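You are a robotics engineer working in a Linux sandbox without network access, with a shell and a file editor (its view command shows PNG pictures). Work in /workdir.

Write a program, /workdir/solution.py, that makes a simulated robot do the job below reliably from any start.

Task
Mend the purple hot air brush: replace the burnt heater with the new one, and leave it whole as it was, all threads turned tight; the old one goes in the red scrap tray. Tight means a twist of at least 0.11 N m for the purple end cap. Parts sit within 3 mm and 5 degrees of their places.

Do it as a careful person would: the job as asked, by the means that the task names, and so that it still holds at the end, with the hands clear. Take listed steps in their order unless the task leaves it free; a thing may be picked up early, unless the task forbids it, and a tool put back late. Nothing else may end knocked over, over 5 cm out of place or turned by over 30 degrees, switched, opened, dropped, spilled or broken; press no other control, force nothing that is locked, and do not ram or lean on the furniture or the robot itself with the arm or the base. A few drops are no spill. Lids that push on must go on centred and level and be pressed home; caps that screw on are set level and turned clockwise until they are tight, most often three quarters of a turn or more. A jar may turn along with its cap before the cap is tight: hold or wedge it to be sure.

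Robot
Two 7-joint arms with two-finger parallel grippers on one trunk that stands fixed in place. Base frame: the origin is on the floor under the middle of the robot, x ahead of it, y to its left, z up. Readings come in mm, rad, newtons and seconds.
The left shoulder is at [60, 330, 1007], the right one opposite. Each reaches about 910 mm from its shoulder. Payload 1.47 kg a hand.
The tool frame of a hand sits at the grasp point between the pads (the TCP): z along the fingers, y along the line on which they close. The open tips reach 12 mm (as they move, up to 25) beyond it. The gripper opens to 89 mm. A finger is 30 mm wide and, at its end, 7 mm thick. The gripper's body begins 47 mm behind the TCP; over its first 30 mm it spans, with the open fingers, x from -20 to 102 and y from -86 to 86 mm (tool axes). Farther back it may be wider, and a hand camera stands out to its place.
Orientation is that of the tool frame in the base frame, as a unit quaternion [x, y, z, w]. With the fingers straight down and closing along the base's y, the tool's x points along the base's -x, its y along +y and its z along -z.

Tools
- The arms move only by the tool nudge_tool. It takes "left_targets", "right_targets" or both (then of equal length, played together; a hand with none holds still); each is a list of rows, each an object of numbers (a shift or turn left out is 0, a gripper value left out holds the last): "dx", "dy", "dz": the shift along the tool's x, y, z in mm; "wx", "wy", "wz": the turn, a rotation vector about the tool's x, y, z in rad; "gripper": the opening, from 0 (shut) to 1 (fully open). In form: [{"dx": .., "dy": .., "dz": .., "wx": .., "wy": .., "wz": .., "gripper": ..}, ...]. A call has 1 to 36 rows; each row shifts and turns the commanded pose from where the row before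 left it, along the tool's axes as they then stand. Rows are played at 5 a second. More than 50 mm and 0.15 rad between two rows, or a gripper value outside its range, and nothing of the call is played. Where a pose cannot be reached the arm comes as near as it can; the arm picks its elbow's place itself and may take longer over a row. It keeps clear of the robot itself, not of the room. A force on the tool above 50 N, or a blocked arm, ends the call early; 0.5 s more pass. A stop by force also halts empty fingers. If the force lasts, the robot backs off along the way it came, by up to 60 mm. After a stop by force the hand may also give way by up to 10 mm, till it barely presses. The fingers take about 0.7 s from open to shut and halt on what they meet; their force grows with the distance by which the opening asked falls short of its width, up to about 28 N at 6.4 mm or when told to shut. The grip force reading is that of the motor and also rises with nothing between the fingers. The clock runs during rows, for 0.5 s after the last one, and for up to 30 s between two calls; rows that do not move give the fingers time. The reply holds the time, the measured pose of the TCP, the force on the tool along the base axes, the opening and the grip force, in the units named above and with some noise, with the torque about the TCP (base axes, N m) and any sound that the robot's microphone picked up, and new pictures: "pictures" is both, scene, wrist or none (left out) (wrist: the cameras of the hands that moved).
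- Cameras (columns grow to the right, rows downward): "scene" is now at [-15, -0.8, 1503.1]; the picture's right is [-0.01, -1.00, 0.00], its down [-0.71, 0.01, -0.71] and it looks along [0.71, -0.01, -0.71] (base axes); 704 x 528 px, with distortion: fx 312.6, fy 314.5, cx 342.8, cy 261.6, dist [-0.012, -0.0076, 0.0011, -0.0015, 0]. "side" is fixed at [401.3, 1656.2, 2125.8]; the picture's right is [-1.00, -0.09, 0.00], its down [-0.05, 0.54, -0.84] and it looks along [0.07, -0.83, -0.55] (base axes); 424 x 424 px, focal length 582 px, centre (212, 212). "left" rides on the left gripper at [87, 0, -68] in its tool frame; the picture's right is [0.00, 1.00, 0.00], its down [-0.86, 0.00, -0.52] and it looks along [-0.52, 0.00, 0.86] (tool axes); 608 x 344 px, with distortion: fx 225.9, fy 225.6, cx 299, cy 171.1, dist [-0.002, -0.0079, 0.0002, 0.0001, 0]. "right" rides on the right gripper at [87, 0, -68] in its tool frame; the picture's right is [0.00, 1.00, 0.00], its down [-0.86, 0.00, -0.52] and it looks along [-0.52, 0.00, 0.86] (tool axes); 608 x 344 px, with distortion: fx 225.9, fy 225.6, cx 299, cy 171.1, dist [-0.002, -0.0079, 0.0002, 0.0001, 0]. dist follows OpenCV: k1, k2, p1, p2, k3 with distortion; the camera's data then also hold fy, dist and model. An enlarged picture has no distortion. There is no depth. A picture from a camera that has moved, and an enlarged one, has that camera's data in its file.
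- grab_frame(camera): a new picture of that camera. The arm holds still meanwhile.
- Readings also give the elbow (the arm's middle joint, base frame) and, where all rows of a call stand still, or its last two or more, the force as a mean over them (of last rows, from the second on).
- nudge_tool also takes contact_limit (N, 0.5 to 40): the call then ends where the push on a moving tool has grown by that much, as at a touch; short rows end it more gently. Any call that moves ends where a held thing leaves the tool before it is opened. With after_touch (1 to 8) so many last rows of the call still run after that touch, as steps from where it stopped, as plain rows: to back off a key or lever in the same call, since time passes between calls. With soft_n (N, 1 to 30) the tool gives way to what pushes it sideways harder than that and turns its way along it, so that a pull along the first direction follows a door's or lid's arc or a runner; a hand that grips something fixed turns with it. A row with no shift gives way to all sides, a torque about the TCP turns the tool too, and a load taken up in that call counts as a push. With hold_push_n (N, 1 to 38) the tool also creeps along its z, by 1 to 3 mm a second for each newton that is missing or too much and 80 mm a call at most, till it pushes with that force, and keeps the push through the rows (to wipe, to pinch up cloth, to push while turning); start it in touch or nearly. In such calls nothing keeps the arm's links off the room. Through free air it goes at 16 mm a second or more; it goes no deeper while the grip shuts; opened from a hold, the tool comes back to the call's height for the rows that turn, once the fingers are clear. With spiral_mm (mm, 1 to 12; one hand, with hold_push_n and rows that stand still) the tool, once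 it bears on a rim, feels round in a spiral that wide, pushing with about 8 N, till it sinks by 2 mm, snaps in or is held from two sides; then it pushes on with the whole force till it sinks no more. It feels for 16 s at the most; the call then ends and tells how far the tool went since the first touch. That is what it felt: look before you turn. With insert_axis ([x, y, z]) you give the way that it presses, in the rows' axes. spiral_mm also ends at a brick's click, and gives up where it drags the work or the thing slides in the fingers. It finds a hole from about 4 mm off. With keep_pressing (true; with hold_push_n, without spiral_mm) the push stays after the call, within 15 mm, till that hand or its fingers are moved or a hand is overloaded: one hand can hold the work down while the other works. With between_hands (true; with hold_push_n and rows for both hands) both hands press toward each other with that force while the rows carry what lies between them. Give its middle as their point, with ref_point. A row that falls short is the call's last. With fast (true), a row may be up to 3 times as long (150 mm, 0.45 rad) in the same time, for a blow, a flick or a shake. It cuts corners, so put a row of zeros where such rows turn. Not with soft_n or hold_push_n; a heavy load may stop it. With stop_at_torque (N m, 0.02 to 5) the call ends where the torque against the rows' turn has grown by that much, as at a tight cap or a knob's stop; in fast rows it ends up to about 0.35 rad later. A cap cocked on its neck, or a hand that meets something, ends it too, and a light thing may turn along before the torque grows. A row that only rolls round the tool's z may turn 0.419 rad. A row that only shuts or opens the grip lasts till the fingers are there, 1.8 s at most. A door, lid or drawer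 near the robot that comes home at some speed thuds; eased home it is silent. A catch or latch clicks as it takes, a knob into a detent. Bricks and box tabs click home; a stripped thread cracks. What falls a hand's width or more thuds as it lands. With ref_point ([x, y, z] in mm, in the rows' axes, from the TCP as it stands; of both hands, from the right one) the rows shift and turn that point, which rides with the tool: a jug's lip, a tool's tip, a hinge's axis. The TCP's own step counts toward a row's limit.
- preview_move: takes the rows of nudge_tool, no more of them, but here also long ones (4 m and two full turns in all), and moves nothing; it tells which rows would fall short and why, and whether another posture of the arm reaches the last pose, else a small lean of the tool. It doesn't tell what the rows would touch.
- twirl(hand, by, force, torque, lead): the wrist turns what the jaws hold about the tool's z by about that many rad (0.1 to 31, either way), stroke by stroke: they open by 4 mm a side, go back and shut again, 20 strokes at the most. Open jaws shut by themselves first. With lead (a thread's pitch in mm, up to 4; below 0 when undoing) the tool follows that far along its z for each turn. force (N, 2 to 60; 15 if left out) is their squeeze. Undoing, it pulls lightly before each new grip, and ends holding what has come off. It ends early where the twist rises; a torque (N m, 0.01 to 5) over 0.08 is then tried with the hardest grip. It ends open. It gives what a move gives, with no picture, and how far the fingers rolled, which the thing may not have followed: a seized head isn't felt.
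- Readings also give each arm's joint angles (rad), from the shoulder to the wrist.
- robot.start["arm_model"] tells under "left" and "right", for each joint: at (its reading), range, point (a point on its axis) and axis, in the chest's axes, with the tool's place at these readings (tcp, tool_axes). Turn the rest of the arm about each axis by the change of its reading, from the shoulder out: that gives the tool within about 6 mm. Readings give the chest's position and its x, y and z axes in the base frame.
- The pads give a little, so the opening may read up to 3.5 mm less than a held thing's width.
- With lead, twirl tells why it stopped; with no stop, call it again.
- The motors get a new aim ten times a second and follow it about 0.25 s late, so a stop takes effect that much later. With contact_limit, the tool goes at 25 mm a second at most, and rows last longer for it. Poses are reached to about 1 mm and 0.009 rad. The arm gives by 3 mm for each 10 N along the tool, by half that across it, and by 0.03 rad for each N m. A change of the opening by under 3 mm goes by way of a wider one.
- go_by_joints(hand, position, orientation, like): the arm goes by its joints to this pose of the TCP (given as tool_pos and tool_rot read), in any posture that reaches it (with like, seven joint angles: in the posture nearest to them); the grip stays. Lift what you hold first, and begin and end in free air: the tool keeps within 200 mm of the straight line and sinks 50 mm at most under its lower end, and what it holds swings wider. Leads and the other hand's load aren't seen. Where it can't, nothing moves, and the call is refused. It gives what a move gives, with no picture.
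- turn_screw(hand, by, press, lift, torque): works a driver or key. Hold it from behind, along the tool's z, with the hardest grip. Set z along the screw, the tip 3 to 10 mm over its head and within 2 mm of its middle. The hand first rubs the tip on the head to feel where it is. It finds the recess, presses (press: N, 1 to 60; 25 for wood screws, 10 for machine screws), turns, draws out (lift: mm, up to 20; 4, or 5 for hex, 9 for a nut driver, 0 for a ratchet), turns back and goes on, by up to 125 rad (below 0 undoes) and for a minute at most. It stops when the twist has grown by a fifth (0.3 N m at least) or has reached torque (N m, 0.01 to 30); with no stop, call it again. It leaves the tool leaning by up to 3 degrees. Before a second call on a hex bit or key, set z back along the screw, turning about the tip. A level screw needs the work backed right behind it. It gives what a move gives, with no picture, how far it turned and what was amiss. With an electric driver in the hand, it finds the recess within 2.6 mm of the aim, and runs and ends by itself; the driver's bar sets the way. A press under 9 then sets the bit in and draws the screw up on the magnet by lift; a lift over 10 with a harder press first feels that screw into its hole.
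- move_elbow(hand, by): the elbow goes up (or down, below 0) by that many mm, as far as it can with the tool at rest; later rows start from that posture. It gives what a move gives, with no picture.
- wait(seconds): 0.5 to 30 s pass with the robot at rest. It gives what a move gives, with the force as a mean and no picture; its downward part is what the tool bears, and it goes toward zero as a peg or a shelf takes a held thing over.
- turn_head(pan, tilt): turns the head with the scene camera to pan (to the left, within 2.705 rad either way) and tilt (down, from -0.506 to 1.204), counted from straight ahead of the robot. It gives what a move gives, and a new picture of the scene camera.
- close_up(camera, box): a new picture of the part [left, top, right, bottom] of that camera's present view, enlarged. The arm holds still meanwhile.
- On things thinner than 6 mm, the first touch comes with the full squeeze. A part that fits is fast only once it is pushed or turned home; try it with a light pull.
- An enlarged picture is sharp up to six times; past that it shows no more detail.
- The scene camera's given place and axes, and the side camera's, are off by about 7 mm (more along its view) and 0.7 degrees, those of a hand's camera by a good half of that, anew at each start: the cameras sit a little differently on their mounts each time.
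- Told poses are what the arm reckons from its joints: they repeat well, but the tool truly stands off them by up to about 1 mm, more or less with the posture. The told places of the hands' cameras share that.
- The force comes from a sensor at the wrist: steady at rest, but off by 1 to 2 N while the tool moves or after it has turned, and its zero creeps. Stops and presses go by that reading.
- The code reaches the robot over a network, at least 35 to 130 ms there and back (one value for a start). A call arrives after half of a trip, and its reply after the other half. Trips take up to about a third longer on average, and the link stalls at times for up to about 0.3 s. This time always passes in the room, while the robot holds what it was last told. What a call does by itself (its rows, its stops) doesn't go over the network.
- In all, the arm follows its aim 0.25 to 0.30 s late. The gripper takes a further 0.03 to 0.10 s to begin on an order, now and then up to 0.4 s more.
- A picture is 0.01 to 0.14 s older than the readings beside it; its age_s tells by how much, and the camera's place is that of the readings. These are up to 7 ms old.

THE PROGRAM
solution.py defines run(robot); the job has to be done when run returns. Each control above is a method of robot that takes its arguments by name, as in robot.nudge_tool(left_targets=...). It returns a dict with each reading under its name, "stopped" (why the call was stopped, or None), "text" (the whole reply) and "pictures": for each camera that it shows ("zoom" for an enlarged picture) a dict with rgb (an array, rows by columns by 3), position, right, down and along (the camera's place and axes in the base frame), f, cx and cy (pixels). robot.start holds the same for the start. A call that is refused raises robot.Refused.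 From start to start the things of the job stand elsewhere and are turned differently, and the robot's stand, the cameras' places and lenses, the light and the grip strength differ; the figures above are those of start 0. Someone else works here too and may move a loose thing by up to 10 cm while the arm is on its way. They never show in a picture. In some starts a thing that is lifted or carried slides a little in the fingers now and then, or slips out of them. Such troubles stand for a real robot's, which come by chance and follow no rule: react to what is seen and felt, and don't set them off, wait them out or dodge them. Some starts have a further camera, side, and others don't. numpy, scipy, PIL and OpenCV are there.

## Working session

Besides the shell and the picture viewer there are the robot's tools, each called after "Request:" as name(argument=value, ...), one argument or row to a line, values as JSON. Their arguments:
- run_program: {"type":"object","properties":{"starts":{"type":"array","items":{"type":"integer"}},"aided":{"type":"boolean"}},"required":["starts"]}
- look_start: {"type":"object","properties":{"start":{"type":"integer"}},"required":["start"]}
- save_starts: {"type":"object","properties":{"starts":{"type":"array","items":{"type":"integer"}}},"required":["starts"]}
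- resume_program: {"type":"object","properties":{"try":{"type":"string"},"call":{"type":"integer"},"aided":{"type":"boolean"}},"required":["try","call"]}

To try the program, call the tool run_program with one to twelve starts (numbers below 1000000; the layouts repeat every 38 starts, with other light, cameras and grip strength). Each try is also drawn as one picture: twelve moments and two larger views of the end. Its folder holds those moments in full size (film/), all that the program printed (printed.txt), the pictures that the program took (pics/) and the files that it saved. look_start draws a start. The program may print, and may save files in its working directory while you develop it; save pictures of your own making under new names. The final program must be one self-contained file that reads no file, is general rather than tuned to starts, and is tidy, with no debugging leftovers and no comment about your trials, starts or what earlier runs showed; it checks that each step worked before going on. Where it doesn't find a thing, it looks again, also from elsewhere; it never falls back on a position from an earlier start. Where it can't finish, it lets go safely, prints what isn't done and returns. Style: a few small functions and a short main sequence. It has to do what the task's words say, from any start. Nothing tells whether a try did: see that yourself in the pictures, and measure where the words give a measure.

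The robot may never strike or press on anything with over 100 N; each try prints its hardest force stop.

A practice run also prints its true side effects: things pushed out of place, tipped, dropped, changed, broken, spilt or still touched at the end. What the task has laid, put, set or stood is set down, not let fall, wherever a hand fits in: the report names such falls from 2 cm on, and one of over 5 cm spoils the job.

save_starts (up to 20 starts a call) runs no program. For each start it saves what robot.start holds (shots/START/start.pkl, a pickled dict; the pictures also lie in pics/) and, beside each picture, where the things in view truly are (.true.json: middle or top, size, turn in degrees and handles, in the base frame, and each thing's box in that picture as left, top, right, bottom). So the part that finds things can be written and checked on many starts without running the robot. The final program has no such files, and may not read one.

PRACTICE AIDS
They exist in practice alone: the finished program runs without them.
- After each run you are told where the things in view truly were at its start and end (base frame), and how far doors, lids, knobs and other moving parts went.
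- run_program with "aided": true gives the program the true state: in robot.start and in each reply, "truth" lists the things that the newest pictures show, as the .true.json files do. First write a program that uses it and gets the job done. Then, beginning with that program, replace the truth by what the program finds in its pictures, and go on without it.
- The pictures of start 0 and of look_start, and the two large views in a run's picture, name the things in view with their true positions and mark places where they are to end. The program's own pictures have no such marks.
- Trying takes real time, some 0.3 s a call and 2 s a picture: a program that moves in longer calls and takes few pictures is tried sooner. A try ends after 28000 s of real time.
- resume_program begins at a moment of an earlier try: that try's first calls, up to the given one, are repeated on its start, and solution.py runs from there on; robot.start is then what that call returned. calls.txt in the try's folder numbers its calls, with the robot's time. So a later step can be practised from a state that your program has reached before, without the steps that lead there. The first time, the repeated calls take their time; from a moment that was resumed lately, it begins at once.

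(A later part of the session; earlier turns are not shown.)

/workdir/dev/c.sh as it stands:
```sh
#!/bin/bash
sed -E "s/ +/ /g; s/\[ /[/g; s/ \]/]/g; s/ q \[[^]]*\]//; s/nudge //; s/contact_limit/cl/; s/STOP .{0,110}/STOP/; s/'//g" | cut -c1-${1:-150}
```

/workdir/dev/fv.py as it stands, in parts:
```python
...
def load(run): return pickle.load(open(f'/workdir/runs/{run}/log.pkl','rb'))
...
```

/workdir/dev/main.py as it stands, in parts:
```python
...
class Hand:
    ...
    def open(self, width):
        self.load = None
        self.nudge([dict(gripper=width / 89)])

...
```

Request:
run_program(
  starts=[38,39,40,41,42,5,44,45,46,47,48,49],
  aided=true,
)

```text
start 38: the program ran to its end; ended at 736 s after 430 calls; force stops 0; side effects: none; picture: runs/019_start38/film.png
truly, at the start (base frame, mm): bristle barrel middle [570.0, 90.0, 924.0], turned -90.0 degrees; new heater middle [644.0, 48.0, 800.0], turned 112.0 degrees; purple end cap middle [570.0, 90.0, 987.0], turned -90.0 degrees; scrap top [675.0, -130.0, 766.0], turned -90.0 degrees; purple brush handle middle [569.0, 90.0, 872.0], turned -90.0 degrees
truly, at the end (base frame, mm): bristle barrel middle [570.0, 91.0, 931.0], turned -90.0 degrees; new heater middle [570.0, 91.0, 919.0], turned 2.0 degrees; purple end cap middle [570.0, 91.0, 993.0], turned 155.0 degrees; burnt heater middle [677.0, -134.0, 804.0], turned -105.0 degrees; scrap top [675.0, -130.0, 766.0], turned -90.0 degrees

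start 39: the program ran to its end; ended at 150 s after 110 calls; force stops 2, the hardest at 75 N; side effects: none; picture: runs/019_start39/film.png
truly, at the start (base frame, mm): bristle barrel middle [620.0, 140.0, 924.0], turned -90.0 degrees; new heater middle [557.0, 11.0, 800.0], turned 168.0 degrees; purple end cap middle [620.0, 140.0, 987.0], turned -90.0 degrees; scrap top [725.0, -80.0, 766.0], turned -90.0 degrees
truly, at the end (base frame, mm): bristle barrel middle [608.0, 186.0, 927.0], turned 159.0 degrees; new heater middle [543.0, 57.0, 800.0], turned 168.0 degrees; purple end cap middle [610.0, 185.0, 990.0], turned 139.0 degrees; scrap top [712.0, -31.0, 766.0], turned -90.0 degrees; brush leaflet middle [665.0, -446.0, 883.0], turned -71.0 degrees

start 40: the program ran to its end; ended at 130 s after 87 calls; force stops 0; side effects: none; picture: runs/019_start40/film.png
truly, at the start (base frame, mm): bristle barrel middle [620.0, 90.0, 924.0], turned -90.0 degrees; new heater middle [570.0, 8.0, 800.0], turned -144.0 degrees; purple end cap middle [620.0, 90.0, 987.0], turned -90.0 degrees; scrap top [671.0, -98.0, 766.0], turned -7.0 degrees
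truly, at the end (base frame, mm): bristle barrel middle [620.0, 90.0, 924.0], turned -90.0 degrees; new heater middle [570.0, 8.0, 800.0], turned -144.0 degrees; purple end cap middle [620.0, 90.0, 987.0], turned -90.0 degrees; scrap top [671.0, -98.0, 766.0], turned -7.0 degrees; brush leaflet middle [655.0, -496.0, 883.0], turned -85.0 degrees

start 41: the program ran to its end; ended at 616 s after 370 calls; force stops 0; side effects: none; picture: runs/019_start41/film.png
truly, at the start (base frame, mm): bristle barrel middle [620.0, 40.0, 924.0], turned -90.0 degrees; new heater middle [604.0, -32.0, 800.0], turned -106.0 degrees; purple end cap middle [620.0, 40.0, 987.0], turned -90.0 degrees; scrap top [725.0, -180.0, 766.0], turned -90.0 degrees; purple brush handle middle [619.0, 40.0, 872.0], turned -90.0 degrees
truly, at the end (base frame, mm): mica sleeve middle [620.0, 44.0, 922.0], turned -89.0 degrees; bristle barrel middle [577.0, 269.0, 812.0], turned -64.0 degrees; new heater middle [620.0, 43.0, 918.0], turned -150.0 degrees; purple end cap middle [645.0, 220.0, 774.0], turned -180.0 degrees; burnt heater middle [728.0, -179.0, 804.0], turned -95.0 degrees; scrap top [725.0, -180.0, 766.0], turned -90.0 degrees

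start 42: the program ran to its end; ended at 586 s after 371 calls; force stops 0; side effects: none; picture: runs/019_start42/film.png
truly, at the start (base frame, mm): bristle barrel middle [620.0, 140.0, 924.0], turned -90.0 degrees; new heater middle [588.0, -36.0, 800.0], turned -5.0 degrees; purple end cap middle [620.0, 140.0, 987.0], turned -90.0 degrees; scrap top [725.0, -80.0, 766.0], turned -90.0 degrees
truly, at the end (base frame, mm): mica sleeve middle [707.0, 226.0, 800.0], turned -110.0 degrees; air diffuser middle [692.0, 26.0, 769.0], turned -100.0 degrees; bristle barrel middle [667.0, 297.0, 812.0], turned -90.0 degrees; new heater middle [619.0, 140.0, 918.0], turned -5.0 degrees; purple end cap middle [587.0, 327.0, 774.0], turned 179.0 degrees; burnt heater middle [724.0, -75.0, 804.0], turned -170.0 degrees; scrap top [725.0, -80.0, 766.0], turned -90.0 degrees; brush leaflet middle [661.0, -460.0, 883.0], turned -80.0 degrees

start 5: the program ran to its end; ended at 40 s after 31 calls; force stops 0; side effects: none; picture: runs/019_start5/film.png
truly, at the start (base frame, mm): bristle barrel middle [570.0, 140.0, 924.0], turned -90.0 degrees; new heater middle [619.0, 209.0, 800.0], turned -84.0 degrees; purple end cap middle [570.0, 140.0, 987.0], turned -90.0 degrees; scrap top [602.0, -42.0, 766.0], turned -155.0 degrees
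truly, at the end (base frame, mm): bristle barrel middle [570.0, 140.0, 924.0], turned -90.0 degrees; new heater middle [619.0, 209.0, 800.0], turned -84.0 degrees; purple end cap middle [570.0, 140.0, 987.0], turned -90.0 degrees; scrap top [602.0, -42.0, 766.0], turned -155.0 degrees; brush leaflet middle [618.0, -410.0, 883.0], turned -75.0 degrees

start 44: the program ran to its end; ended at 746 s after 442 calls; force stops 0; side effects: none; picture: runs/019_start44/film.png
truly, at the start (base frame, mm): bristle barrel middle [570.0, 40.0, 924.0], turned -90.0 degrees; new heater middle [595.0, -29.0, 800.0], turned -136.0 degrees; purple end cap middle [570.0, 40.0, 987.0], turned -90.0 degrees; scrap top [580.0, -184.0, 766.0], turned 160.0 degrees
truly, at the end (base frame, mm): bristle barrel middle [567.0, 40.0, 931.0], turned -91.0 degrees; new heater middle [568.0, 40.0, 919.0], turned 134.0 degrees; purple end cap middle [567.0, 39.0, 993.0], turned 159.0 degrees; burnt heater middle [577.0, -188.0, 804.0], turned -105.0 degrees; scrap top [580.0, -184.0, 766.0], turned 160.0 degrees; brush leaflet middle [636.0, -503.0, 883.0], turned -87.0 degrees

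start 45: the program ran to its end; ended at 730 s after 425 calls; force stops 0; side effects: none; picture: runs/019_start45/film.png
truly, at the start (base frame, mm): bristle barrel middle [570.0, 90.0, 924.0], turned -90.0 degrees; new heater middle [495.0, 146.0, 800.0], turned 102.0 degrees; purple end cap middle [570.0, 90.0, 987.0], turned -90.0 degrees; scrap top [624.0, -101.0, 766.0], turned 92.0 degrees; purple brush handle middle [569.0, 90.0, 872.0], turned -90.0 degrees
truly, at the end (base frame, mm): bristle barrel middle [568.0, 89.0, 931.0], turned -88.0 degrees; new heater middle [569.0, 90.0, 919.0], turned 101.0 degrees; purple end cap middle [568.0, 90.0, 993.0], turned 158.0 degrees; burnt heater middle [623.0, -105.0, 804.0], turned -90.0 degrees; scrap top [624.0, -101.0, 766.0], turned 92.0 degrees; brush leaflet middle [620.0, -468.0, 883.0], turned -76.0 degrees

start 46: the program ran to its end; ended at 781 s after 446 calls; force stops 0; side effects: none; picture: runs/019_start46/film.png
truly, at the start (base frame, mm): bristle barrel middle [570.0, 40.0, 924.0], turned -90.0 degrees; new heater middle [620.0, 9.0, 800.0], turned -170.0 degrees; purple end cap middle [570.0, 40.0, 987.0], turned -90.0 degrees; scrap top [675.0, -180.0, 766.0], turned -90.0 degrees; purple brush handle middle [569.0, 40.0, 872.0], turned -90.0 degrees
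truly, at the end (base frame, mm): bristle barrel middle [567.0, 42.0, 931.0], turned -91.0 degrees; new heater middle [568.0, 41.0, 919.0], turned 169.0 degrees; purple end cap middle [567.0, 42.0, 993.0], turned 158.0 degrees; burnt heater middle [676.0, -183.0, 804.0], turned -95.0 degrees; scrap top [674.0, -180.0, 766.0], turned -90.0 degrees

start 47: the program ran to its end; ended at 728 s after 428 calls; force stops 0; side effects: none; picture: runs/019_start47/film.png
truly, at the start (base frame, mm): bristle barrel middle [570.0, 140.0, 924.0], turned -90.0 degrees; new heater middle [579.0, -75.0, 800.0], turned -23.0 degrees; purple end cap middle [570.0, 140.0, 987.0], turned -90.0 degrees; scrap top [675.0, -80.0, 766.0], turned -90.0 degrees
truly, at the end (base frame, mm): bristle barrel middle [570.0, 144.0, 931.0], turned -91.0 degrees; new heater middle [570.0, 143.0, 919.0], turned -23.0 degrees; purple end cap middle [570.0, 144.0, 993.0], turned 157.0 degrees; burnt heater middle [677.0, -78.0, 804.0], turned -110.0 degrees; scrap top [674.0, -80.0, 766.0], turned -90.0 degrees; brush leaflet middle [656.0, -392.0, 883.0], turned -92.0 degrees

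start 48: the program ran to its end; ended at 204 s after 152 calls; force stops 0; side effects: none; picture: runs/019_start48/film.png
truly, at the start (base frame, mm): bristle barrel middle [520.0, 90.0, 924.0], turned -90.0 degrees; new heater middle [363.0, -8.0, 759.0], turned -73.0 degrees; purple end cap middle [520.0, 90.0, 987.0], turned -90.0 degrees; scrap top [625.0, -130.0, 766.0], turned -90.0 degrees; purple brush handle middle [519.0, 90.0, 872.0], turned -90.0 degrees
truly, at the end (base frame, mm): bristle barrel middle [520.0, 90.0, 924.0], turned -90.0 degrees; new heater middle [363.0, -8.0, 759.0], turned -73.0 degrees; purple end cap middle [520.0, 90.0, 987.0], turned -90.0 degrees; scrap top [625.0, -130.0, 766.0], turned -90.0 degrees; brush leaflet middle [618.0, -470.0, 883.0], turned -103.0 degrees

start 49: the program ran to its end; ended at 134 s after 92 calls; force stops 6, the hardest at 60 N; side effects: hb handle was pushed out of place; picture: runs/019_start49/film.png
truly, at the start (base frame, mm): bristle barrel middle [670.0, 190.0, 924.0], turned -90.0 degrees; new heater middle [667.0, 258.0, 800.0], turned -45.0 degrees; purple end cap middle [670.0, 190.0, 987.0], turned -90.0 degrees; scrap top [775.0, -30.0, 766.0], turned -90.0 degrees
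truly, at the end (base frame, mm): bristle barrel middle [627.0, 214.0, 928.0], turned -117.0 degrees; new heater middle [620.0, 281.0, 800.0], turned -44.0 degrees; purple end cap middle [628.0, 216.0, 992.0], turned 35.0 degrees; scrap top [732.0, -5.0, 766.0], turned -89.0 degrees
```

```bash
cd /workdir; for s in 38 39 40 41 42 5 44 45 46 47 48 49; do echo "== $s"; grep -E "^(Setback|Not done|The brush|CRASH|END)" runs/019_start$s/printed.txt | cut -c1-110 | uniq -c; done
```

```text
== 38
      1 The brush is mended.
      1 END 736.1 cpu 28                                                                                              
== 39
      2 Setback: the left hand fell short.
      2 Setback: the left hand was stopped on its way.
      1 Setback: the end cap is not standing anywhere in sight.
      1 Not done: take off the end cap; take off the bristle barrel; take off the air diffuser; take off the mica slee
      1 END 150.4 cpu 9                                                                                               
== 40
      5 Setback: the left camera does not see the end cap.
      1 Not done: survey; find spare; unscrew cap; take off the end cap; take off the bristle barrel; take off the air
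      1 END 130.1 cpu 10                                                                                              
== 41
      1 Setback: the end cap slipped out of the fingers.
      1 Setback: the air diffuser is not where it should be.
      4 Setback: no hand can get at the air diffuser.
      1 Not done: put on the air diffuser; put on the bristle barrel; put on the end cap; tighten cap.
      1 END 616.0 cpu 25                                                                                              
== 42
      1 Setback: the new heater is not where it should be.
      4 Setback: the new heater is not standing anywhere in sight.
      1 Not done: put on the new heater; put on the mica sleeve; put on the air diffuser; put on the bristle barrel; p
      1 END 586.1 cpu 29                                                                                              
== 5
      6 Setback: the left hand fell short.
      1 Not done: survey; find spare; unscrew cap; take off the end cap; take off the bristle barrel; take off the air
      1 END 39.6 cpu 1                                                                                                
== 44
      1 The brush is mended.
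      1 END 745.9 cpu 27                                                                                              
== 45
      1 The brush is mended.
      1 END 730.4 cpu 29                                                                                              
== 46
      1 The brush is mended.
      1 END 781.1 cpu 27                                                                                              
== 47
      1 The brush is mended.
      1 END 727.5 cpu 29                                                                                              
== 48
      5 Setback: the new heater is not standing anywhere in sight.
      1 Not done: find spare; unscrew cap; take off the end cap; take off the bristle barrel; take off the air diffuse
      1 END 204.1 cpu 15                                                                                              
== 49
      2 Setback: the left hand fell short.
      6 Setback: the left hand was stopped on its way.
      1 Not done: take off the end cap; take off the bristle barrel; take off the air diffuser; take off the mica slee
      1 END 134.2 cpu 8                                                                                               
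```

```bash
cd /workdir; grep -n -m1 -B14 -A3 "STOP.*50\|STOP.*block\|STOP.*above" runs/019_start39/printed.txt | sed -E "s/ +/ /g" | cut -c1-260; echo; grep -n -m1 -B12 -A3 "STOP" runs/019_start49/printed.txt | sed -E "s/ +/ /g" | cut -c1-260
```

```text
39- f10 new heater l[13] k2 [664.7 254.2 762. ] d [ 0.3 -0.3 0. ] lean 0.0 s 0.63 err [-2.3 -3.8 0. ] tilt 0 yaw -45.0
40- m[60.0] l nudge n11 [ 320.6 430.5 1120.2 -0.3 10.2] F [ 0.6 0. -0.2] Tz 0.0 w 80.1 q [-0.1 -0.8 -0.2 2.3 -0.1 1.5 -0.3] 
41- m[61.6] l go_by n0 [ 319.7 429.6 1119.6 -0.2 10.1] F [0.5 0.1 0.3] Tz 0.0 w 80.1 q [-0.1 -0.8 -0.2 2.3 -0.1 1.5 -0.3] 
42- m[62.4] l nudge n1 [ 320.6 430.8 1120.7 0.3 10. ] F [0.5 0. 0.1] Tz -0.01 w 80.1 q [-0.1 -0.8 -0.2 2.3 -0.1 1.5 -0.3] 
43-S[62.4] unscrew_cap []
44- m[63.5] l nudge n1 [ 320.6 430.9 1120.6 0.3 10. ] F [0.4 0.1 0.4] Tz 0.0 w 49.9 q [-0.1 -0.8 -0.2 2.3 -0.1 1.5 -0.3] 
45- m[66.3] l nudge n11 [ 670.1 189.9 1049.3 -13.1 9.9] F [0.3 0.3 1. ] Tz -0.01 w 49.9 q [ 0.1 0.4 0.1 1.4 -0.1 1.2 0. ] 
46- m[69.1] l nudge n11 {'contact_limit': 6} [ 670.2 190.1 1007.7 -13. -0.3] F [-0.1 -0.1 0.7] Tz -0.01 w 49.9 q [ 0.1 0.6 0.1 1.1 -0.1 1.4 0. ] 
47- f11 end cap l[14] k3 [670.4 188.8 974.2] d [ 0.9 -0.3 -2.3] lean 0.0 s 0.60 err [ 0.4 -1.2 -0.3] tilt 0 yaw -90.0
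48- m[71.3] l nudge n7 {'fast': True} [ 670.5 190. 1003. -148. -0.1] F [-0.3 -0.4 -0.3] Tz 0.0 w 49.9 q [-0.1 0.6 0.5 1.2 -0.3 1.4 -2.2] 
49- m[72.5] l nudge n1 [ 670.3 190.1 1003.3 -148. -0.2] F [ 0. -0.4 -0.5] Tz 0.0 w 34.3 q [-0.1 0.6 0.5 1.2 -0.3 1.4 -2.2] 
50- m[75.9] l nudge n14 {'fast': True} [ 670.2 189.9 1003.7 122.3 -0.3] F [-0.2 -0.5 2.6] Tz -0.02 w 34.3 q [ 0.4 0.6 -0.3 1.2 0.1 1.4 2.3] 
51: m[78.1] l nudge n9 {'contact_limit': 3} [ 670.2 189.9 1003.9 122. -0.2] F [-0.2 0. -1.1] Tz 0.02 w 34.3 q [ 0.4 0.6 -0.3 1.2 0.1 1.4 2.3] STOP stopped in row 8 (left hand): the force on the tool changed by as much as was asked; the commanded pose now li 
52- m[78.9] l nudge n1 [ 670.1 190.1 1004. 122.4 -0.3] F [-0.1 -0.7 2.3] Tz -0.02 w 34.3 q [ 0.4 0.6 -0.3 1.2 0.1 1.4 2.3] 
53- r tug True
54- m[80.0] l nudge n1 [ 670.1 189.9 1002.1 122.4 -0.3] F [ 0.2 0.3 -0.1] Tz 0.0 w 50.4 q [ 0.4 0.6 -0.3 1.2 0.1 1.4 2.3] 
```

```bash
cd /workdir; sed -i 's/; s\/ q \\\[\[^\]\]\*\\\]\/\//;/' dev/c.sh; cat dev/c.sh; for s in 39 49; do grep -m3 -B7 "Setback" runs/019_start$s/printed.txt | sed -E "s/ +/ /g; s/nudge //" | cut -c1-230; echo; done; head -12 runs/019_start5/printed.txt | sed -E "s/ +/ /g" | cut -c1-330
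```

```text
#!/bin/bash
sed -E "s/ +/ /g; s/\[ /[/g; s/ \]/]/g;; s/nudge //; s/contact_limit/cl/; s/STOP .{0,110}/STOP/; s/'//g" | cut -c1-${1:-150}
 m[104.6] l n1 {'contact_limit': 6} [ 619.2 138.4 1048.1 -19.1 0.2] F [ 0. -0.3 0.4] Tz 0.01 w 49.9 q [ 0.2 0.4 0.2 1.3 -0.1 1.5 0. ] 
 m[107.6] l n12 {'contact_limit': 6} [ 619.3 139.1 1002.3 -18.6 -0. ] F [ 0. 0.1 -0.3] Tz -0.01 w 49.9 q [ 0.2 0.4 0.2 1.4 -0.1 1.3 0.1] 
 m[108.8] l n1 [ 619.2 138.4 1002.5 -18.8 0.1] F [-0.7 -1.5 0.7] Tz -0.04 w 34.6 q [ 0.2 0.4 0.2 1.4 -0.1 1.3 0.1] 
 m[110.7] l n6 {'contact_limit': 12} [ 619.1 139.4 1003.1 -18.6 -0.2] F [-0.7 -0.2 -0.2] Tz 0.0 w 34.6 q [ 0.2 0.4 0.2 1.4 -0.1 1.3 0. ] STOP stopped in row 6 (left hand): the force on the tool changed by as much as was asked; the
S[110.7] set_down []
 m[111.7] l n2 [ 618.7 138.7 1024.1 -18.6 -0.5] F [ -0.2 -0.3 -19.5] Tz 0.01 w 34.6 q [ 0.2 0.4 0.2 1.3 -0.1 1.4 0.1] 
 m[112.5] l n1 [ 618.7 139.6 1023.9 -18.6 -0.1] F [ -3.7 1.1 -12. ] Tz 0.04 w 34.6 q [ 0.2 0.4 0.2 1.3 -0.1 1.4 0.1] 
Setback: the left hand fell short.
 r free_spot (array([566.2, 346.9, 762. ]), [710.0, -75.0, 775.0])
S[112.5] set_down []
 m[114.3] l n2 [ 590.7 196.4 1022.5 -18.2 0.5] F [ 1.9 -10. -14.6] Tz 0.05 w 34.6 q [ 0.1 0.2 0.2 1.6 -0. 1.3 -0. ] 
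 m[115.1] l n1 [ 593.5 198.6 1022. -17.5 -0.3] F [ -1.8 -8.8 -15.1] Tz 0.0 w 34.9 q [ 0.1 0.3 0.2 1.6 -0. 1.3 -0. ] 
Setback: the left hand fell short.
 r free_spot (array([554.2, 282.9, 762. ]), [669.0, -29.0, 775.0])
S[115.1] set_down []
 m[116.5] l n6 [584.7 200.9 999.2 -19.6 4.4] F [-6.3 -4.3 -7.4] Tz 0.07 w 34.6 q [ 0.1 0.2 0.2 1.8 -0. 1.1 -0.1] STOP stopped in row 4 (left hand): the force on the tool passed its limit at 75 N (the readings are from after the ['
Setback: the left hand was stopped on its way.

 m[107.1] l n12 {'contact_limit': 6} [ 669. 188.8 1005.2 -12.9 0. ] F [-0.1 0.1 0.2] Tz 0.0 w 49.9 q [ 0.1 0.6 0.1 1.2 -0.1 1.4 0. ] 
 m[108.1] l n1 [ 668.9 188.8 1005.2 -12.9 0. ] F [-0.2 0.3 0.2] Tz -0.01 w 34.1 q [ 0.1 0.6 0.1 1.2 -0.1 1.4 0. ] 
 m[110.1] l n6 {'contact_limit': 12} [ 669. 188.9 1005.5 -12.9 -0.1] F [-0.7 0.3 -0.1] Tz -0.02 w 34.1 q [ 0.1 0.6 0.1 1.2 -0.1 1.4 0. ] STOP stopped in row 6 (left hand): the force on the tool changed by as much as was asked; the
S[110.1] set_down []
 m[112.2] l n2 [ 669.3 188.4 1032.1 -13. -0.5] F [ 0.1 0. -19. ] Tz 0.0 w 34.3 q [ 0.2 0.6 0.1 1. -0.1 1.5 0. ] 
 m[113.7] l n2 [ 648.6 235.5 1025. -12.2 0.7] F [ -0.3 -6.6 -13.7] Tz -0.02 w 34.1 q [ 0.1 0.4 0.1 1.3 -0. 1.4 -0. ] 
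 m[114.5] l n1 [ 648.1 238.5 1024.3 -11.8 -0.1] F [ -1.9 -5.9 -10.8] Tz 0.04 w 34.3 q [ 0.1 0.4 0.1 1.3 -0. 1.4 -0. ] 
Setback: the left hand fell short.
 r free_spot (array([607.5, 69.1, 762. ]), [731.0, 14.0, 774.0])
S[114.5] set_down []
 m[116.4] l n2 [ 610.7 230.8 1017.7 -23. -0.5] F [ 0.1 -2.6 -16.3] Tz -0.02 w 34.3 q [ 0.1 0.3 0.1 1.5 -0. 1.3 -0.2] 
 m[117.2] l n1 [ 612.1 230.3 1018.8 -23. -0.2] F [ -1.1 0.6 -15.4] Tz -0.02 w 34.3 q [ 0.1 0.3 0.1 1.5 -0. 1.3 -0.2] 
Setback: the left hand fell short.
 r free_spot (array([567.5, 409.1, 762. ]), [717.0, 11.0, 771.0])
S[117.2] set_down []
 m[118.6] l n7 [ 604.3 251.6 1001.3 -22.4 3.2] F [ -2.3 -3.7 -12.2] Tz -0.02 w 34.1 q [ 0. 0.2 0.1 1.7 0. 1.2 -0.3] STOP stopped in row 4 (left hand): the force on the tool passed its limit at 50 N (the readings are from after the
Setback: the left hand was stopped on its way.

 m[3.3] l go_by n0 [ 319.9 429.8 1120. 0. 10.1] F [ 7.6 -5.7 -4. ] Tz 0.18 w 88.8 q [-0.1 -0.8 -0.2 2.3 -0.1 1.5 -0.3] 
 m[4.2] l nudge n1 [ 319.8 429.9 1119.9 -0.3 9.8] F [ 7.1 -5.7 -3.9] Tz 0.19 w 88.8 q [-0.1 -0.8 -0.2 2.3 -0.1 1.5 -0.3] 
 m[7.5] r go_by n0 [ 319.5 -430.1 1120.1 -0.2 10. ] F [-0.2 -0.4 0.1] Tz 0.02 w 88.8 q [-0.1 -0.8 -0.2 2.3 -0.1 1.5 -0.3] 
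 m[8.4] r nudge n1 [ 320.7 -429.8 1120.3 -0.1 10. ] F [-0.4 -0.6 0. ] Tz 0.01 w 88.8 q [-0.1 -0.8 -0.2 2.3 -0.1 1.5 -0.3] 
S[8.4] survey []
 f0 end cap s[1] k2 [578.1 138.8 974. ] d [9.1 0.8 0. ] lean 0.0 s 0.40 err [ 8.1 -1.2 -0.5] tilt 0 yaw -90.0
 m[11.3] l nudge n1 [ 320.1 430. 1119.9 -0.3 9.8] F [ 6.8 -6.1 -3.9] Tz 0.19 w 80.1 q [-0.1 -0.8 -0.2 2.3 -0.1 1.5 -0.3] 
 m[14.4] l nudge n11 [ 584.2 135.1 1044.2 -19.8 35. ] F [ 8.5 -5.1 -2.9] Tz 0.19 w 80.1 q [ 0.1 -0.1 0.2 2.2 0.1 0.4 -0. ] 
 m[15.2] l nudge n1 [ 585. 135.7 1044.2 -19.9 35.1] F [ 8.8 -5.2 -2.9] Tz 0.19 w 80.1 q [ 0.1 -0.1 0.2 2.2 0.1 0.4 -0. ] 
Setback: the left hand fell short.
 m[17.9] l nudge n10 [ 325.9 426.3 1118.1 0. 10.4] F [ 7.4 -6. -4.2] Tz 0.21 w 80.1 q [-0.1 -0.8 -0.2 2.3 -0.1 1.5 -0.2] 
 m[18.7] l nudge n1 [ 326. 426.3 1118.1 -0.1 10.2] F [ 7.2 -5.9 -4. ] Tz 0.2 w 80.1 q [-0.1 -0.8 -0.2 2.3 -0.1 1.5 -0.2] 
```

```bash
cd /workdir; cat > dev/c.sh <<'EOF'
#!/bin/bash
sed -E "s/ +/ /g; s/\[ /[/g; s/ \]/]/g; s/ q \[[^]]*\]//; s/nudge //; s/contact_limit/cl/; s/STOP stopped in row ([0-9]+).{0,93}/STOP\1/; s/'//g" | cut -c1-${1:-150}
EOF
for s in 39 49; do sed -n '/unscrew_cap/,/take_off/p' runs/019_start$s/printed.txt | grep -B3 -A2 "r tug" | dev/c.sh | tail -21; echo; done; for s in 38 41 42 44 45 46 47; do echo $s $(grep "r tug" runs/019_start$s/printed.txt | cut -c7-9); done; head -3 runs/016_start5/printed.txt | cut -c1-250; python3 -c "
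import pickle
for k in range(20):
    s=pickle.load(open(f'shots/{k}/start.pkl','rb')); print(k,s['left_contact_force'],s['left_tool_pos'],s['right_tool_pos'], s['left_joint angles'])" | head -8
```

```text
 m[87.0] l n14 {fast: True} [620.2 138.6 1004.5 116.1 0.2] F [0.4 3.6 2.1] Tz -0.01 w 33.9 
 m[88.3] l n9 {cl: 3} [620.1 138.4 1004.6 116.1 0.2] F [0.3 1.2 1.] Tz 0.0 w 33.9 STOP4i 
 m[89.1] l n1 [620.1 138.1 1004.7 116.3 0.3] F [0.3 3.5 2.8] Tz -0.02 w 33.9 
 r tug False
 m[90.5] l n1 [620. 137.7 1004.7 116.3 0.3] F [0.1 0.1 -0.1] Tz -0.02 w 49.9 
 m[92.6] l n7 {fast: True} [619.4 138.4 1009.9 -19. 9.6] F [-0.4 -1.1 -0.1] Tz 0.02 w 49.9 

 m[75.9] l n14 {fast: True} [670.2 189.9 1003.7 122.3 -0.3] F [-0.2 -0.5 2.6] Tz -0.02 w 34.3 
 m[78.1] l n9 {cl: 3} [670.2 189.9 1003.9 122. -0.2] F [-0.2 0. -1.1] Tz 0.02 w 34.3 STOP8i 
 m[78.9] l n1 [670.1 190.1 1004. 122.4 -0.3] F [-0.1 -0.7 2.3] Tz -0.02 w 34.3 
 r tug True
 m[80.0] l n1 [670.1 189.9 1002.1 122.4 -0.3] F [0.2 0.3 -0.1] Tz 0.0 w 50.4 
 f12 end cap l[15] k3 [669.3 190. 975.] d [-0.2 0.9 0.8] lean 0.0 s 0.55 err [-0.7 -1. -0.5] tilt 0 yaw -180.0
--
 m[88.2] l n14 {fast: True} [670. 189.3 1004.2 122.1 -0.] F [0. 0.6 1.3] Tz 0.02 w 34.1 
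 m[90.3] l n9 {cl: 3} [669.6 189.4 1004.4 122. 0.] F [-0.1 0.5 0.] Tz 0.01 w 34.1 STOP8i 
 m[91.2] l n1 [669.8 189.4 1004.5 122. -0.] F [1.6 0.5 -0.1] Tz -0.01 w 34.1 
 r tug False
 m[92.2] l n1 [669.7 188.7 1004.6 122. 0.2] F [0. 0.3 0.3] Tz 0.0 w 49.9 
 m[94.2] l n7 {fast: True} [669.1 188.3 1010.7 -12.9 9.5] F [0.4 0.4 0.2] Tz -0.02 w 49.9 

38 Tr Tr Tr Tr Fa
41 Tr Tr Tr Tr Fa
42 Tr Tr Tr Tr Fa
44 Tr Tr Tr Tr Fa
45 Tr Tr Tr Tr Fa
46 Tr Tr Tr Tr Fa
47 Tr Tr Tr Tr Fa
PIC scene
     bristle barrel [570.0, 140.0, 924.0] [47.0, 47.0, 100.0] -90.0 0 [874.0, 974.0]
     new heater [619.0, 209.0, 800.0] [27.0, 26.0, 76.0] -84.0 0 [762.0, 838.0]
0 [0.0, 0.0, 0.0] [339.5, 195.4, 1205.3] [362.4, -148.1, 1188.2] [1.164, -0.524, -0.438, 1.765, -0.222, 1.85, -2.424]
1 [0.0, 0.0, 0.0] [319.2, 226.7, 1238.2] [380.4, -91.8, 1190.1] [1.391, -0.632, -0.51, 1.67, -0.325, 2.018, -2.32]
2 [0.0, 0.0, 0.0] [351.2, 173.6, 1253.0] [307.5, -89.7, 1254.3] [1.29, -0.372, -0.527, 1.489, -0.199, 1.97, -2.428]
3 [0.0, 0.0, 0.0] [360.9, 152.0, 1207.0] [361.7, -149.9, 1168.0] [0.963, -0.344, -0.309, 1.665, -0.105, 1.805, -2.494]
4 [0.0, 0.0, 0.0] [332.0, 207.2, 1245.0] [316.1, -53.3, 1251.4] [1.054, -0.464, -0.375, 1.609, -0.178, 1.962, -2.496]
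5 [0.0, 0.0, 0.0] [323.4, 220.4, 1244.5] [380.4, -91.9, 1228.2] [1.089, -0.517, -0.389, 1.639, -0.206, 1.979, -2.477]
6 [0.0, 0.0, 0.0] [371.3, 124.6, 1229.9] [349.1, -176.6, 1219.8] [1.03, -0.225, -0.353, 1.487, -0.08, 1.866, -2.48]
7 [0.0, 0.0, 0.0] [340.8, 192.8, 1152.9] [381.0, -91.4, 1208.5] [0.813, -0.527, -0.237, 1.976, -0.119, 1.681, -2.546]
```

View /workdir/runs/019_start5/film.png

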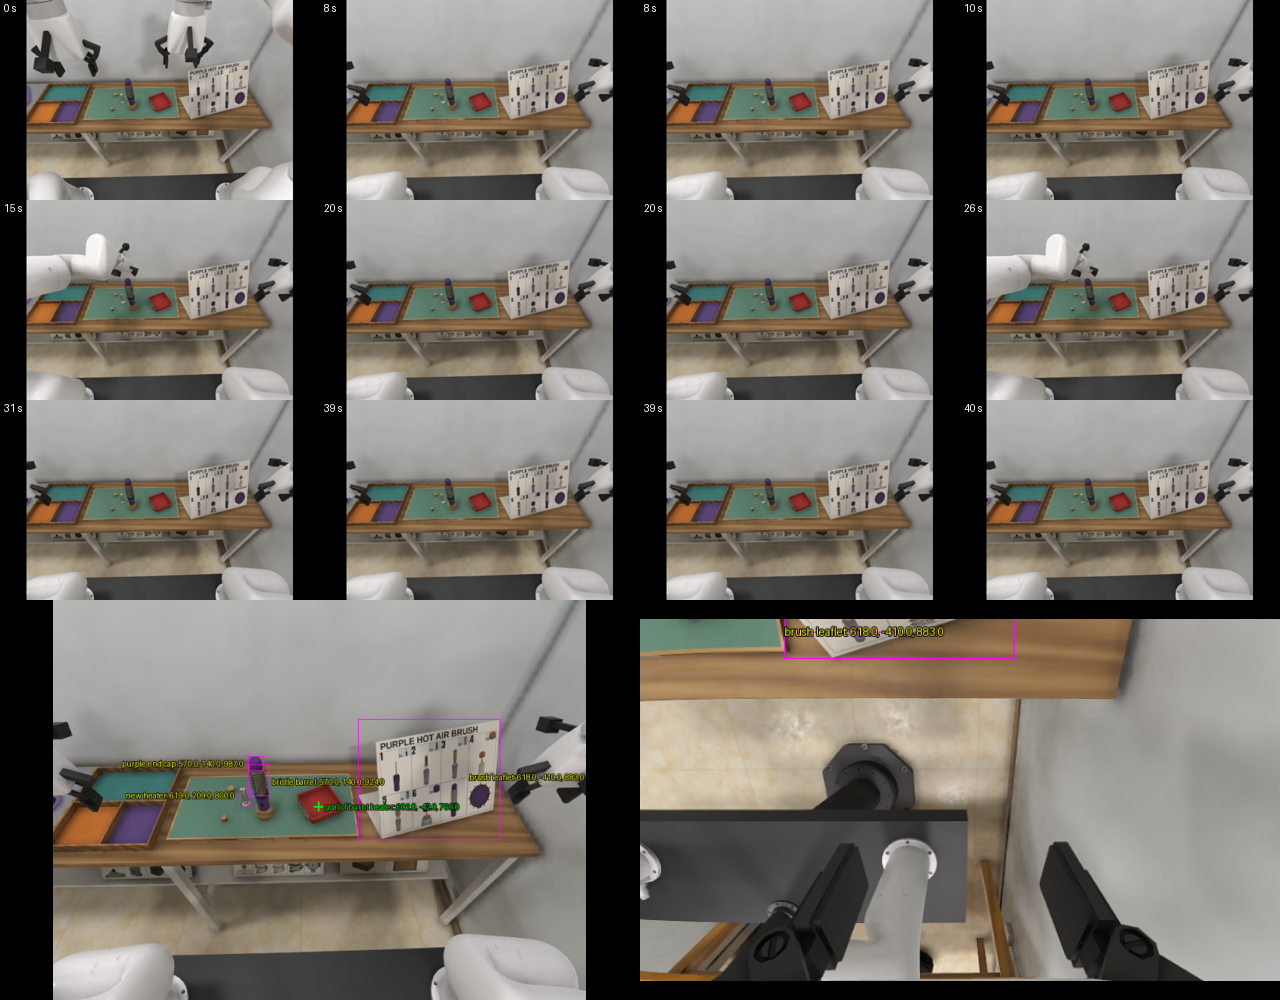

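```bash
cd /workdir; for s in 38 39 40 41 42 5 44 45 46 47 48 49; do echo $s $(head -4 runs/019_start$s/printed.txt | grep -o "F \[[^]]*\]") ... $(grep go_by runs/019_start$s/printed.txt | tail -2 | grep -o "F \[[^]]*\]"); done; grep -m3 " F " runs/016_start5/printed.txt | cut -c1-200; head -3 runs/016_start5/calls.txt | cut -c1-200; for s in 39 49; do sed -n '/unscrew_cap/,/take_off/p' runs/019_start$s/printed.txt | grep -v "n1 .*w [45]" | dev/c.sh 120| head -26; echo; done
```

```text
38 F [-1.5 -0.1 -0.2] F [-1.6 -0.1 -0.1] F [-0.3 1. -0.4] F [0. 1.5 0. ] ... F [-0.1 -0.2 0.3] F [-0.3 -0.3 0.3]
39 F [-1.9 -1.6 0.3] F [-2. -1.5 -0.1] F [-1.9 5.5 -2.1] F [-1.8 5.5 -2.1] ... F [-0.3 -0.1 -0.3] F [ 0.1 -0.6 -0.4]
40 F [-0.1 0.3 -0.7] F [-0.4 0.5 -0.3] F [-0.7 -0.4 -0.5] F [-0.8 -0.4 -0.4] ... F [-0.2 0.6 -0.4] F [-0.2 0.7 -0.2]
41 F [ 0.8 -0.3 1.1] F [0.6 0.1 1.1] F [ 0. -0.7 0.1] F [ 0. -0.5 0.1] ... F [0.1 0.1 0. ] F [ 0. -0.1 0.1]
42 F [ 2.2 -0.6 -0.5] F [ 2.2 -0.7 -0.3] F [ 0.1 -0.2 0.2] F [ 0.2 -0.2 0.4] ... F [ 0. -0.1 -0.3] F [0.3 0.1 0. ]
5 F [ 7.6 -5.7 -4. ] F [ 7.1 -5.7 -3.9] F [-0.2 -0.4 0.1] F [-0.4 -0.6 0. ] ... F [ 7.6 -5.7 -4. ] F [-0.2 -0.4 0.1]
44 F [-2.7 1.1 -0.1] F [-3. 0.8 -0.5] F [ 2. -0.6 2.7] F [ 1.9 -0.8 2.4] ... F [-0.1 -0.5 -0.3] F [0.1 0.1 0.1]
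45 F [-0.2 -0.2 0. ] F [0. 0.2 0. ] F [-0.2 0.8 0.9] F [-0.2 0.7 0.4] ... F [-0.2 0.3 -0.2] F [-0.1 -0.3 -0.1]
46 F [ 0.1 -0.1 -0.3] F [ 0.2 -0.1 0. ] F [ 1. -1.3 -7. ] F [ 0.6 -1.3 -6.5] ... F [ 0. 0.5 -0.1] F [ 0.3 0. -0.1]
47 F [0. 0.6 0.2] F [-0.4 0.3 0.1] F [0.3 0.1 0.4] F [0.5 0.1 0.4] ... F [ 0.1 0. -0.4] F [-0.1 0.1 -0.2]
48 F [1.9 0.5 2.8] F [1.5 0.3 3. ] F [ 1.3 -1.8 0.4] F [ 1.4 -1.6 0.4] ... F [1.7 1.1 2.6] F [2.5 0.4 3.1]
49 F [0.5 0. 0.2] F [0.2 0.2 0. ] F [ 0. 0.5 -0.3] F [ 0.1 0.8 -0.3] ... F [-0.1 0.4 0.1] F [0.2 0.2 0.1]
[2.6] left move: p [ 490.1  200.6 1100.4] err [0.1 0.6 0.4] aerr [ 0.07 -0.09 -0.04] F [ 4.4 -3.1 -1.9] T [0.48, 0.65, 0.02] w 50.1 0.1 q [ 0.83 -0.11 -0.5   1.76 -0.05  1.47 -1.58] None []
[4.0] left move: p [ 570.5  140.3 1038.6] err [ 0.5  0.3 -1.4] aerr [0.06 0.15 0.05] F [ 2.8 -2.3 -2.1] T [0.32, 0.42, 0.01] w 50.1 0.1 q [ 0.78  0.26 -0.49  1.54  0.12  1.38 -2.  ] None []
[7.1] left move: p [ 569.6  138.9 1039.3] err [-0.4 -1.1 -0.7] aerr [-0.22  0.08 -0.13] F [ 6.1 -5.7 -4.4] T [0.83, 0.91, 0.03] w 50.1 0.0 q [ 0.92  0.28 -0.67  1.55  0.18  1.37 -0.46] None []
1 0.1 s close_up
2 2.6 s nudge_tool
3 4.0 s nudge_tool
S[71.3] unscrew_cap []
 m[75.9] l n11 [619. 139.2 1051.2 -18.8 10.3] F [-2. -1.2 0.4] Tz 0.05 w 49.9 
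 m[80.0] l n10 {cl: 6} [618.5 138.8 1008.7 -18.8 -0.4] F [0.2 0.4 -0.1] Tz 0.01 w 49.9 
 f12 end cap l[15] k3 [620. 139. 973.8] d [-0.2 0.1 -2.7] lean 0.0 s 0.57 err [-0. -1. -0.7] tilt 0 yaw -90.0
 m[82.2] l n7 {fast: True} [619.5 138.7 1003.6 -154. -0.1] F [1.4 1.4 0.1] Tz 0.01 w 49.9 
 m[83.4] l n1 [619.4 139. 1003.8 -153.9 0.] F [0.9 2.8 0.6] Tz 0.02 w 33.9 
 m[87.0] l n14 {fast: True} [620.2 138.6 1004.5 116.1 0.2] F [0.4 3.6 2.1] Tz -0.01 w 33.9 
 m[88.3] l n9 {cl: 3} [620.1 138.4 1004.6 116.1 0.2] F [0.3 1.2 1.] Tz 0.0 w 33.9 STOP4i 
 m[89.1] l n1 [620.1 138.1 1004.7 116.3 0.3] F [0.3 3.5 2.8] Tz -0.02 w 33.9 
 r tug False
 m[92.6] l n7 {fast: True} [619.4 138.4 1009.9 -19. 9.6] F [-0.4 -1.1 -0.1] Tz 0.02 w 49.9 
 f13 end cap l[16] k3 [620.6 136. 975.1] d [0.4 -3. 1.3] lean 0.0 s 0.53 err [-0.4 -1. -0.4] tilt 1 yaw -180.0
 m[94.1] l n3 [619.9 139.4 1046.4 -18.8 9.8] F [-1.1 -0.8 -0.1] Tz 0.01 w 49.9 
 m[97.7] l n11 [321.4 430.4 1119.4 0.3 9.8] F [-1. -0.5 0.1] Tz 0.01 w 49.9 
 m[98.5] l go_by n0 [320.5 429.8 1120.2 0.2 9.8] F [-0.4 -0.1 -0.4] Tz 0.03 w 49.9 
S[100.1] take_off [end cap]

S[62.4] unscrew_cap []
 m[66.3] l n11 [670.1 189.9 1049.3 -13.1 9.9] F [0.3 0.3 1.] Tz -0.01 w 49.9 
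 m[69.1] l n11 {cl: 6} [670.2 190.1 1007.7 -13. -0.3] F [-0.1 -0.1 0.7] Tz -0.01 w 49.9 
 f11 end cap l[14] k3 [670.4 188.8 974.2] d [0.9 -0.3 -2.3] lean 0.0 s 0.60 err [0.4 -1.2 -0.3] tilt 0 yaw -90.0
 m[71.3] l n7 {fast: True} [670.5 190. 1003. -148. -0.1] F [-0.3 -0.4 -0.3] Tz 0.0 w 49.9 
 m[72.5] l n1 [670.3 190.1 1003.3 -148. -0.2] F [0. -0.4 -0.5] Tz 0.0 w 34.3 
 m[75.9] l n14 {fast: True} [670.2 189.9 1003.7 122.3 -0.3] F [-0.2 -0.5 2.6] Tz -0.02 w 34.3 
 m[78.1] l n9 {cl: 3} [670.2 189.9 1003.9 122. -0.2] F [-0.2 0. -1.1] Tz 0.02 w 34.3 STOP8i 
 m[78.9] l n1 [670.1 190.1 1004. 122.4 -0.3] F [-0.1 -0.7 2.3] Tz -0.02 w 34.3 
 r tug True
 f12 end cap l[15] k3 [669.3 190. 975.] d [-0.2 0.9 0.8] lean 0.0 s 0.55 err [-0.7 -1. -0.5] tilt 0 yaw -180.0
 m[83.5] l n14 {fast: True} [669.1 188.9 1003.6 -148.1 -0.1] F [0.2 -0.2 -0.7] Tz 0.01 w 50.4 
 m[84.8] l n1 [669.3 189.4 1003.2 -148. 0.] F [-0.1 1.8 -0.1] Tz 0.02 w 34.1 
 m[88.2] l n14 {fast: True} [670. 189.3 1004.2 122.1 -0.] F [0. 0.6 1.3] Tz 0.02 w 34.1 
 m[90.3] l n9 {cl: 3} [669.6 189.4 1004.4 122. 0.] F [-0.1 0.5 0.] Tz 0.01 w 34.1 STOP8i 
 m[91.2] l n1 [669.8 189.4 1004.5 122. -0.] F [1.6 0.5 -0.1] Tz -0.01 w 34.1 
 r tug False
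 m[94.2] l n7 {fast: True} [669.1 188.3 1010.7 -12.9 9.5] F [0.4 0.4 0.2] Tz -0.02 w 49.9 
 f13 end cap l[16] k3 [670.2 187.7 977.1] d [0.7 -1.4 2.1] lean 0.0 s 0.55 err [0.2 -1.3 0.6] tilt 0 yaw 90.0
 m[95.6] l n3 [669.4 189.2 1049.9 -12.9 9.6] F [0.2 0.2 0.2] Tz -0.01 w 49.9 
 m[98.6] l n11 [319.6 429.6 1119.8 0.3 9.9] F [0.1 0.3 -0.1] Tz 0.0 w 49.9 
 m[99.5] l go_by n0 [319.9 429.6 1119.7 0.2 9.9] F [-0.1 0.4 0.1] Tz -0.01 w 49.9 
S[100.3] take_off [end cap]
```

```bash
cd /workdir; grep "  m.* r " runs/019_start46/printed.txt | dev/c.sh 120 | head -24; echo;  grep "  m.* l " runs/019_start44/printed.txt | dev/c.sh 120 | sed -n '1,24p'; grep -rhoE "the commanded pose[^'\"]{0,140}" runs/0[01]*/printed.txt | sed -E 's/[0-9.]+/N/g' | sort | uniq -c | sort -rn | head
```

```text
 m[7.6] r go_by n0 [319.7 -430.4 1119.5 -0.1 9.9] F [1. -1.3 -7.] Tz -0.05 w 88.8 
 m[8.4] r n1 [319.8 -430.2 1120.6 0. 9.9] F [0.6 -1.3 -6.5] Tz -0.04 w 88.8 
 m[27.9] r n1 [320.2 -429.4 1120.5 0. 9.9] F [0.8 -1.1 -6.4] Tz -0.05 w 80.1 
 m[39.3] r n14 [570.8 39.5 1041.9 36.1 35.] F [0.1 -2.6 -6.1] Tz 0.12 w 80.1 
 m[41.0] r n1 [569.6 39.6 1041.7 36.1 35.] F [0.2 -2.6 -6.3] Tz 0.12 w 80.1 
 m[44.6] r n14 [569.7 39.3 1046.2 -54.3 0.1] F [0.4 -0.7 -5.8] Tz -0.07 w 80.1 
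 m[45.5] r n1 [570.4 39.4 1045.1 -54.1 0.1] F [0.9 -0.8 -5.7] Tz -0.07 w 80.1 
 m[49.1] r n13 [570.7 39.2 1044.9 36. 0.2] F [1.1 -0.5 -6.] Tz -0.08 w 80.1 
 m[49.9] r n1 [570.7 39.1 1044.9 36.1 0.2] F [0.6 -1. -6.1] Tz -0.07 w 80.1 
 m[53.4] r n13 [570.7 39.8 1045. 126. -0.1] F [0.3 -0.5 -3.2] Tz -0.04 w 80.1 
 m[54.2] r n1 [570.6 39.9 1044.8 125.9 -0.1] F [0.4 -0.5 -3.2] Tz -0.03 w 80.1 
 m[56.9] r n1 [570.6 39.7 1048.4 125.9 -0.1] F [0.5 -0.4 -3.] Tz -0.04 w 80.1 
 m[61.4] r n19 [320.7 -431.8 1119.4 0.1 9.9] F [1.2 -1.6 -6.2] Tz -0.04 w 80.1 
 m[62.3] r n1 [320.8 -430.4 1115.4 0.2 9.9] F [1. -1.3 -6.7] Tz -0.04 w 80.1 
 m[63.8] r go_by n0 [319.8 -430.1 1120.5 -0.2 10.2] F [1.1 -1.3 -6.2] Tz -0.04 w 80.1 
 m[64.7] r n1 [320. -429.9 1120.2 0.4 9.8] F [0.9 -1.3 -6.4] Tz -0.04 w 80.1 
 m[247.2] r n1 [320.1 -429.8 1119.8 0.4 9.8] F [0.2 -1.5 -6.7] Tz -0.03 w 42.0 
 m[256.2] r n14 [571.6 39.1 1029.3 35.7 0.] F [0.7 -0.8 -5.9] Tz -0.07 w 42.0 
 m[257.1] r n1 [570.7 39.1 1028.7 35.7 0.] F [0.5 -0.8 -6.3] Tz -0.07 w 42.0 
 m[257.9] r n1 {cl: 6} [570.7 39.1 1028.8 35.7 0.] F [-0.1 0. 0.] Tz 0.0 w 42.0 
 m[258.8] r n1 {cl: 6} [569. 40.2 1033. 36.4 0.] F [-0.1 0.2 0.1] Tz 0.0 w 42.0 
 m[261.9] r n12 {cl: 6} [569.4 38.8 985.3 36.4 0.] F [0.4 -0.4 0.] Tz -0.01 w 42.0 
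 m[262.7] r n1 {cl: 6} [569.3 39.5 985.3 35.9 -0.2] F [-0.3 -0.1 -0.1] Tz 0.01 w 42.0 
 m[263.8] r n1 [569.1 39.7 985.6 36. -0.] F [-0.1 -0.2 0.1] Tz 0.0 w 26.4 

 m[3.3] l go_by n0 [319.7 430. 1120.3 0.3 10.2] F [-2.7 1.1 -0.1] Tz -0.05 w 88.7 
 m[4.1] l n1 [320.5 430.1 1120.2 -0. 9.8] F [-3. 0.8 -0.5] Tz -0.04 w 88.7 
 m[10.5] l n1 [320.5 430. 1120.3 -0.5 9.8] F [-3.1 0.9 -0.4] Tz -0.05 w 80.1 
 m[13.7] l n12 [559.6 36.7 1045.7 -30.3 34.9] F [-2.9 0. -0.8] Tz 0.11 w 80.1 
 m[14.5] l n1 [562.2 38.3 1045.7 -30.1 35.1] F [-3.3 0.2 -0.9] Tz 0.11 w 80.1 
 m[17.9] l n14 [562.1 38.5 1048.2 -120.3 0.2] F [-1.3 0.5 -0.5] Tz -0.01 w 80.1 
 m[18.7] l n1 [563.3 37.8 1049.2 -120.3 0.1] F [-1.4 0.4 0.] Tz -0.02 w 80.1 
 m[22.1] l n13 [564.2 37.7 1049.7 -30. -0.1] F [-2.8 1.1 -0.3] Tz -0.02 w 80.1 
 m[25.4] l n13 [561.8 38.7 1048.5 60.1 0.3] F [-2.7 0.9 0.] Tz -0.01 w 80.1 
 m[26.1] l n1 [561.8 38.4 1048.4 59.9 0.4] F [-2.6 0.8 -0.2] Tz -0.01 w 80.1 
 m[32.5] l n12 [318.2 430.2 1119.4 0. 9.9] F [-2.9 0.8 -0.4] Tz -0.05 w 80.1 
 m[34.7] l go_by n0 [319.5 430. 1120.7 -0. 10.] F [-2.9 0.9 -0.5] Tz -0.04 w 80.1 
 m[35.5] l n1 [320.6 430.1 1119.3 0. 10.] F [-3.1 1.1 -0.2] Tz -0.04 w 80.1 
 m[63.0] l n1 [320.6 430.1 1119.3 0. 10.] F [-2.8 0.8 -0.5] Tz -0.03 w 80.1 
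 m[66.4] l n14 [446.5 -80.4 1053.1 3.3 34.9] F [-2.8 0.9 -1.5] Tz -0.07 w 80.1 
 m[67.2] l n1 [447.2 -79.8 1053.1 3.2 35.1] F [-2.8 0.4 -1.1] Tz -0.04 w 80.1 
 m[71.6] l n14 [317. 431. 1118.9 0.4 10.1] F [-2.6 0.7 -0.7] Tz -0.03 w 80.1 
 m[72.4] l n1 [317. 430.2 1119. -0.2 10.] F [-2.8 0.9 -0.6] Tz -0.02 w 80.1 
 m[73.2] l go_by n0 [320.2 430.2 1120. -0.2 10.] F [-3. 1.1 -0.6] Tz -0.05 w 80.1 
 m[74.0] l n1 [320.2 430.1 1120.1 0.3 10.] F [-2.9 0.7 -0.6] Tz -0.03 w 80.1 
 m[75.2] l n1 [320. 430.1 1120.1 0.3 10.] F [-2.8 0.8 -0.5] Tz -0.04 w 50.0 
 m[78.9] l n12 [566.4 40.6 1048.9 -29.6 10.2] F [-2.7 0.8 -0.6] Tz 0.0 w 50.0 
 m[80.5] l n1 [566.5 39.2 1048.1 -29.6 9.7] F [-2.9 0.7 -0.5] Tz 0.01 w 50.0 
 m[83.3] l n11 {cl: 6} [566.8 39.5 1008.5 -29.7 0.3] F [0.2 0.4 0.4] Tz 0.0 w 50.0 
    262 the commanded pose now lies on the row
     89 the commanded pose now li 
     46 the commanded pose now l 
     13 the commanded pose now l [
     11 the commanded pose is now the measured one 
      6 the commanded pose is now the measured one
      4 the commanded pose is now the measured one [
      2 the commanded pose now  
      2 the commanded pose is now the mea [
      1 the commanded pose is now th [
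```

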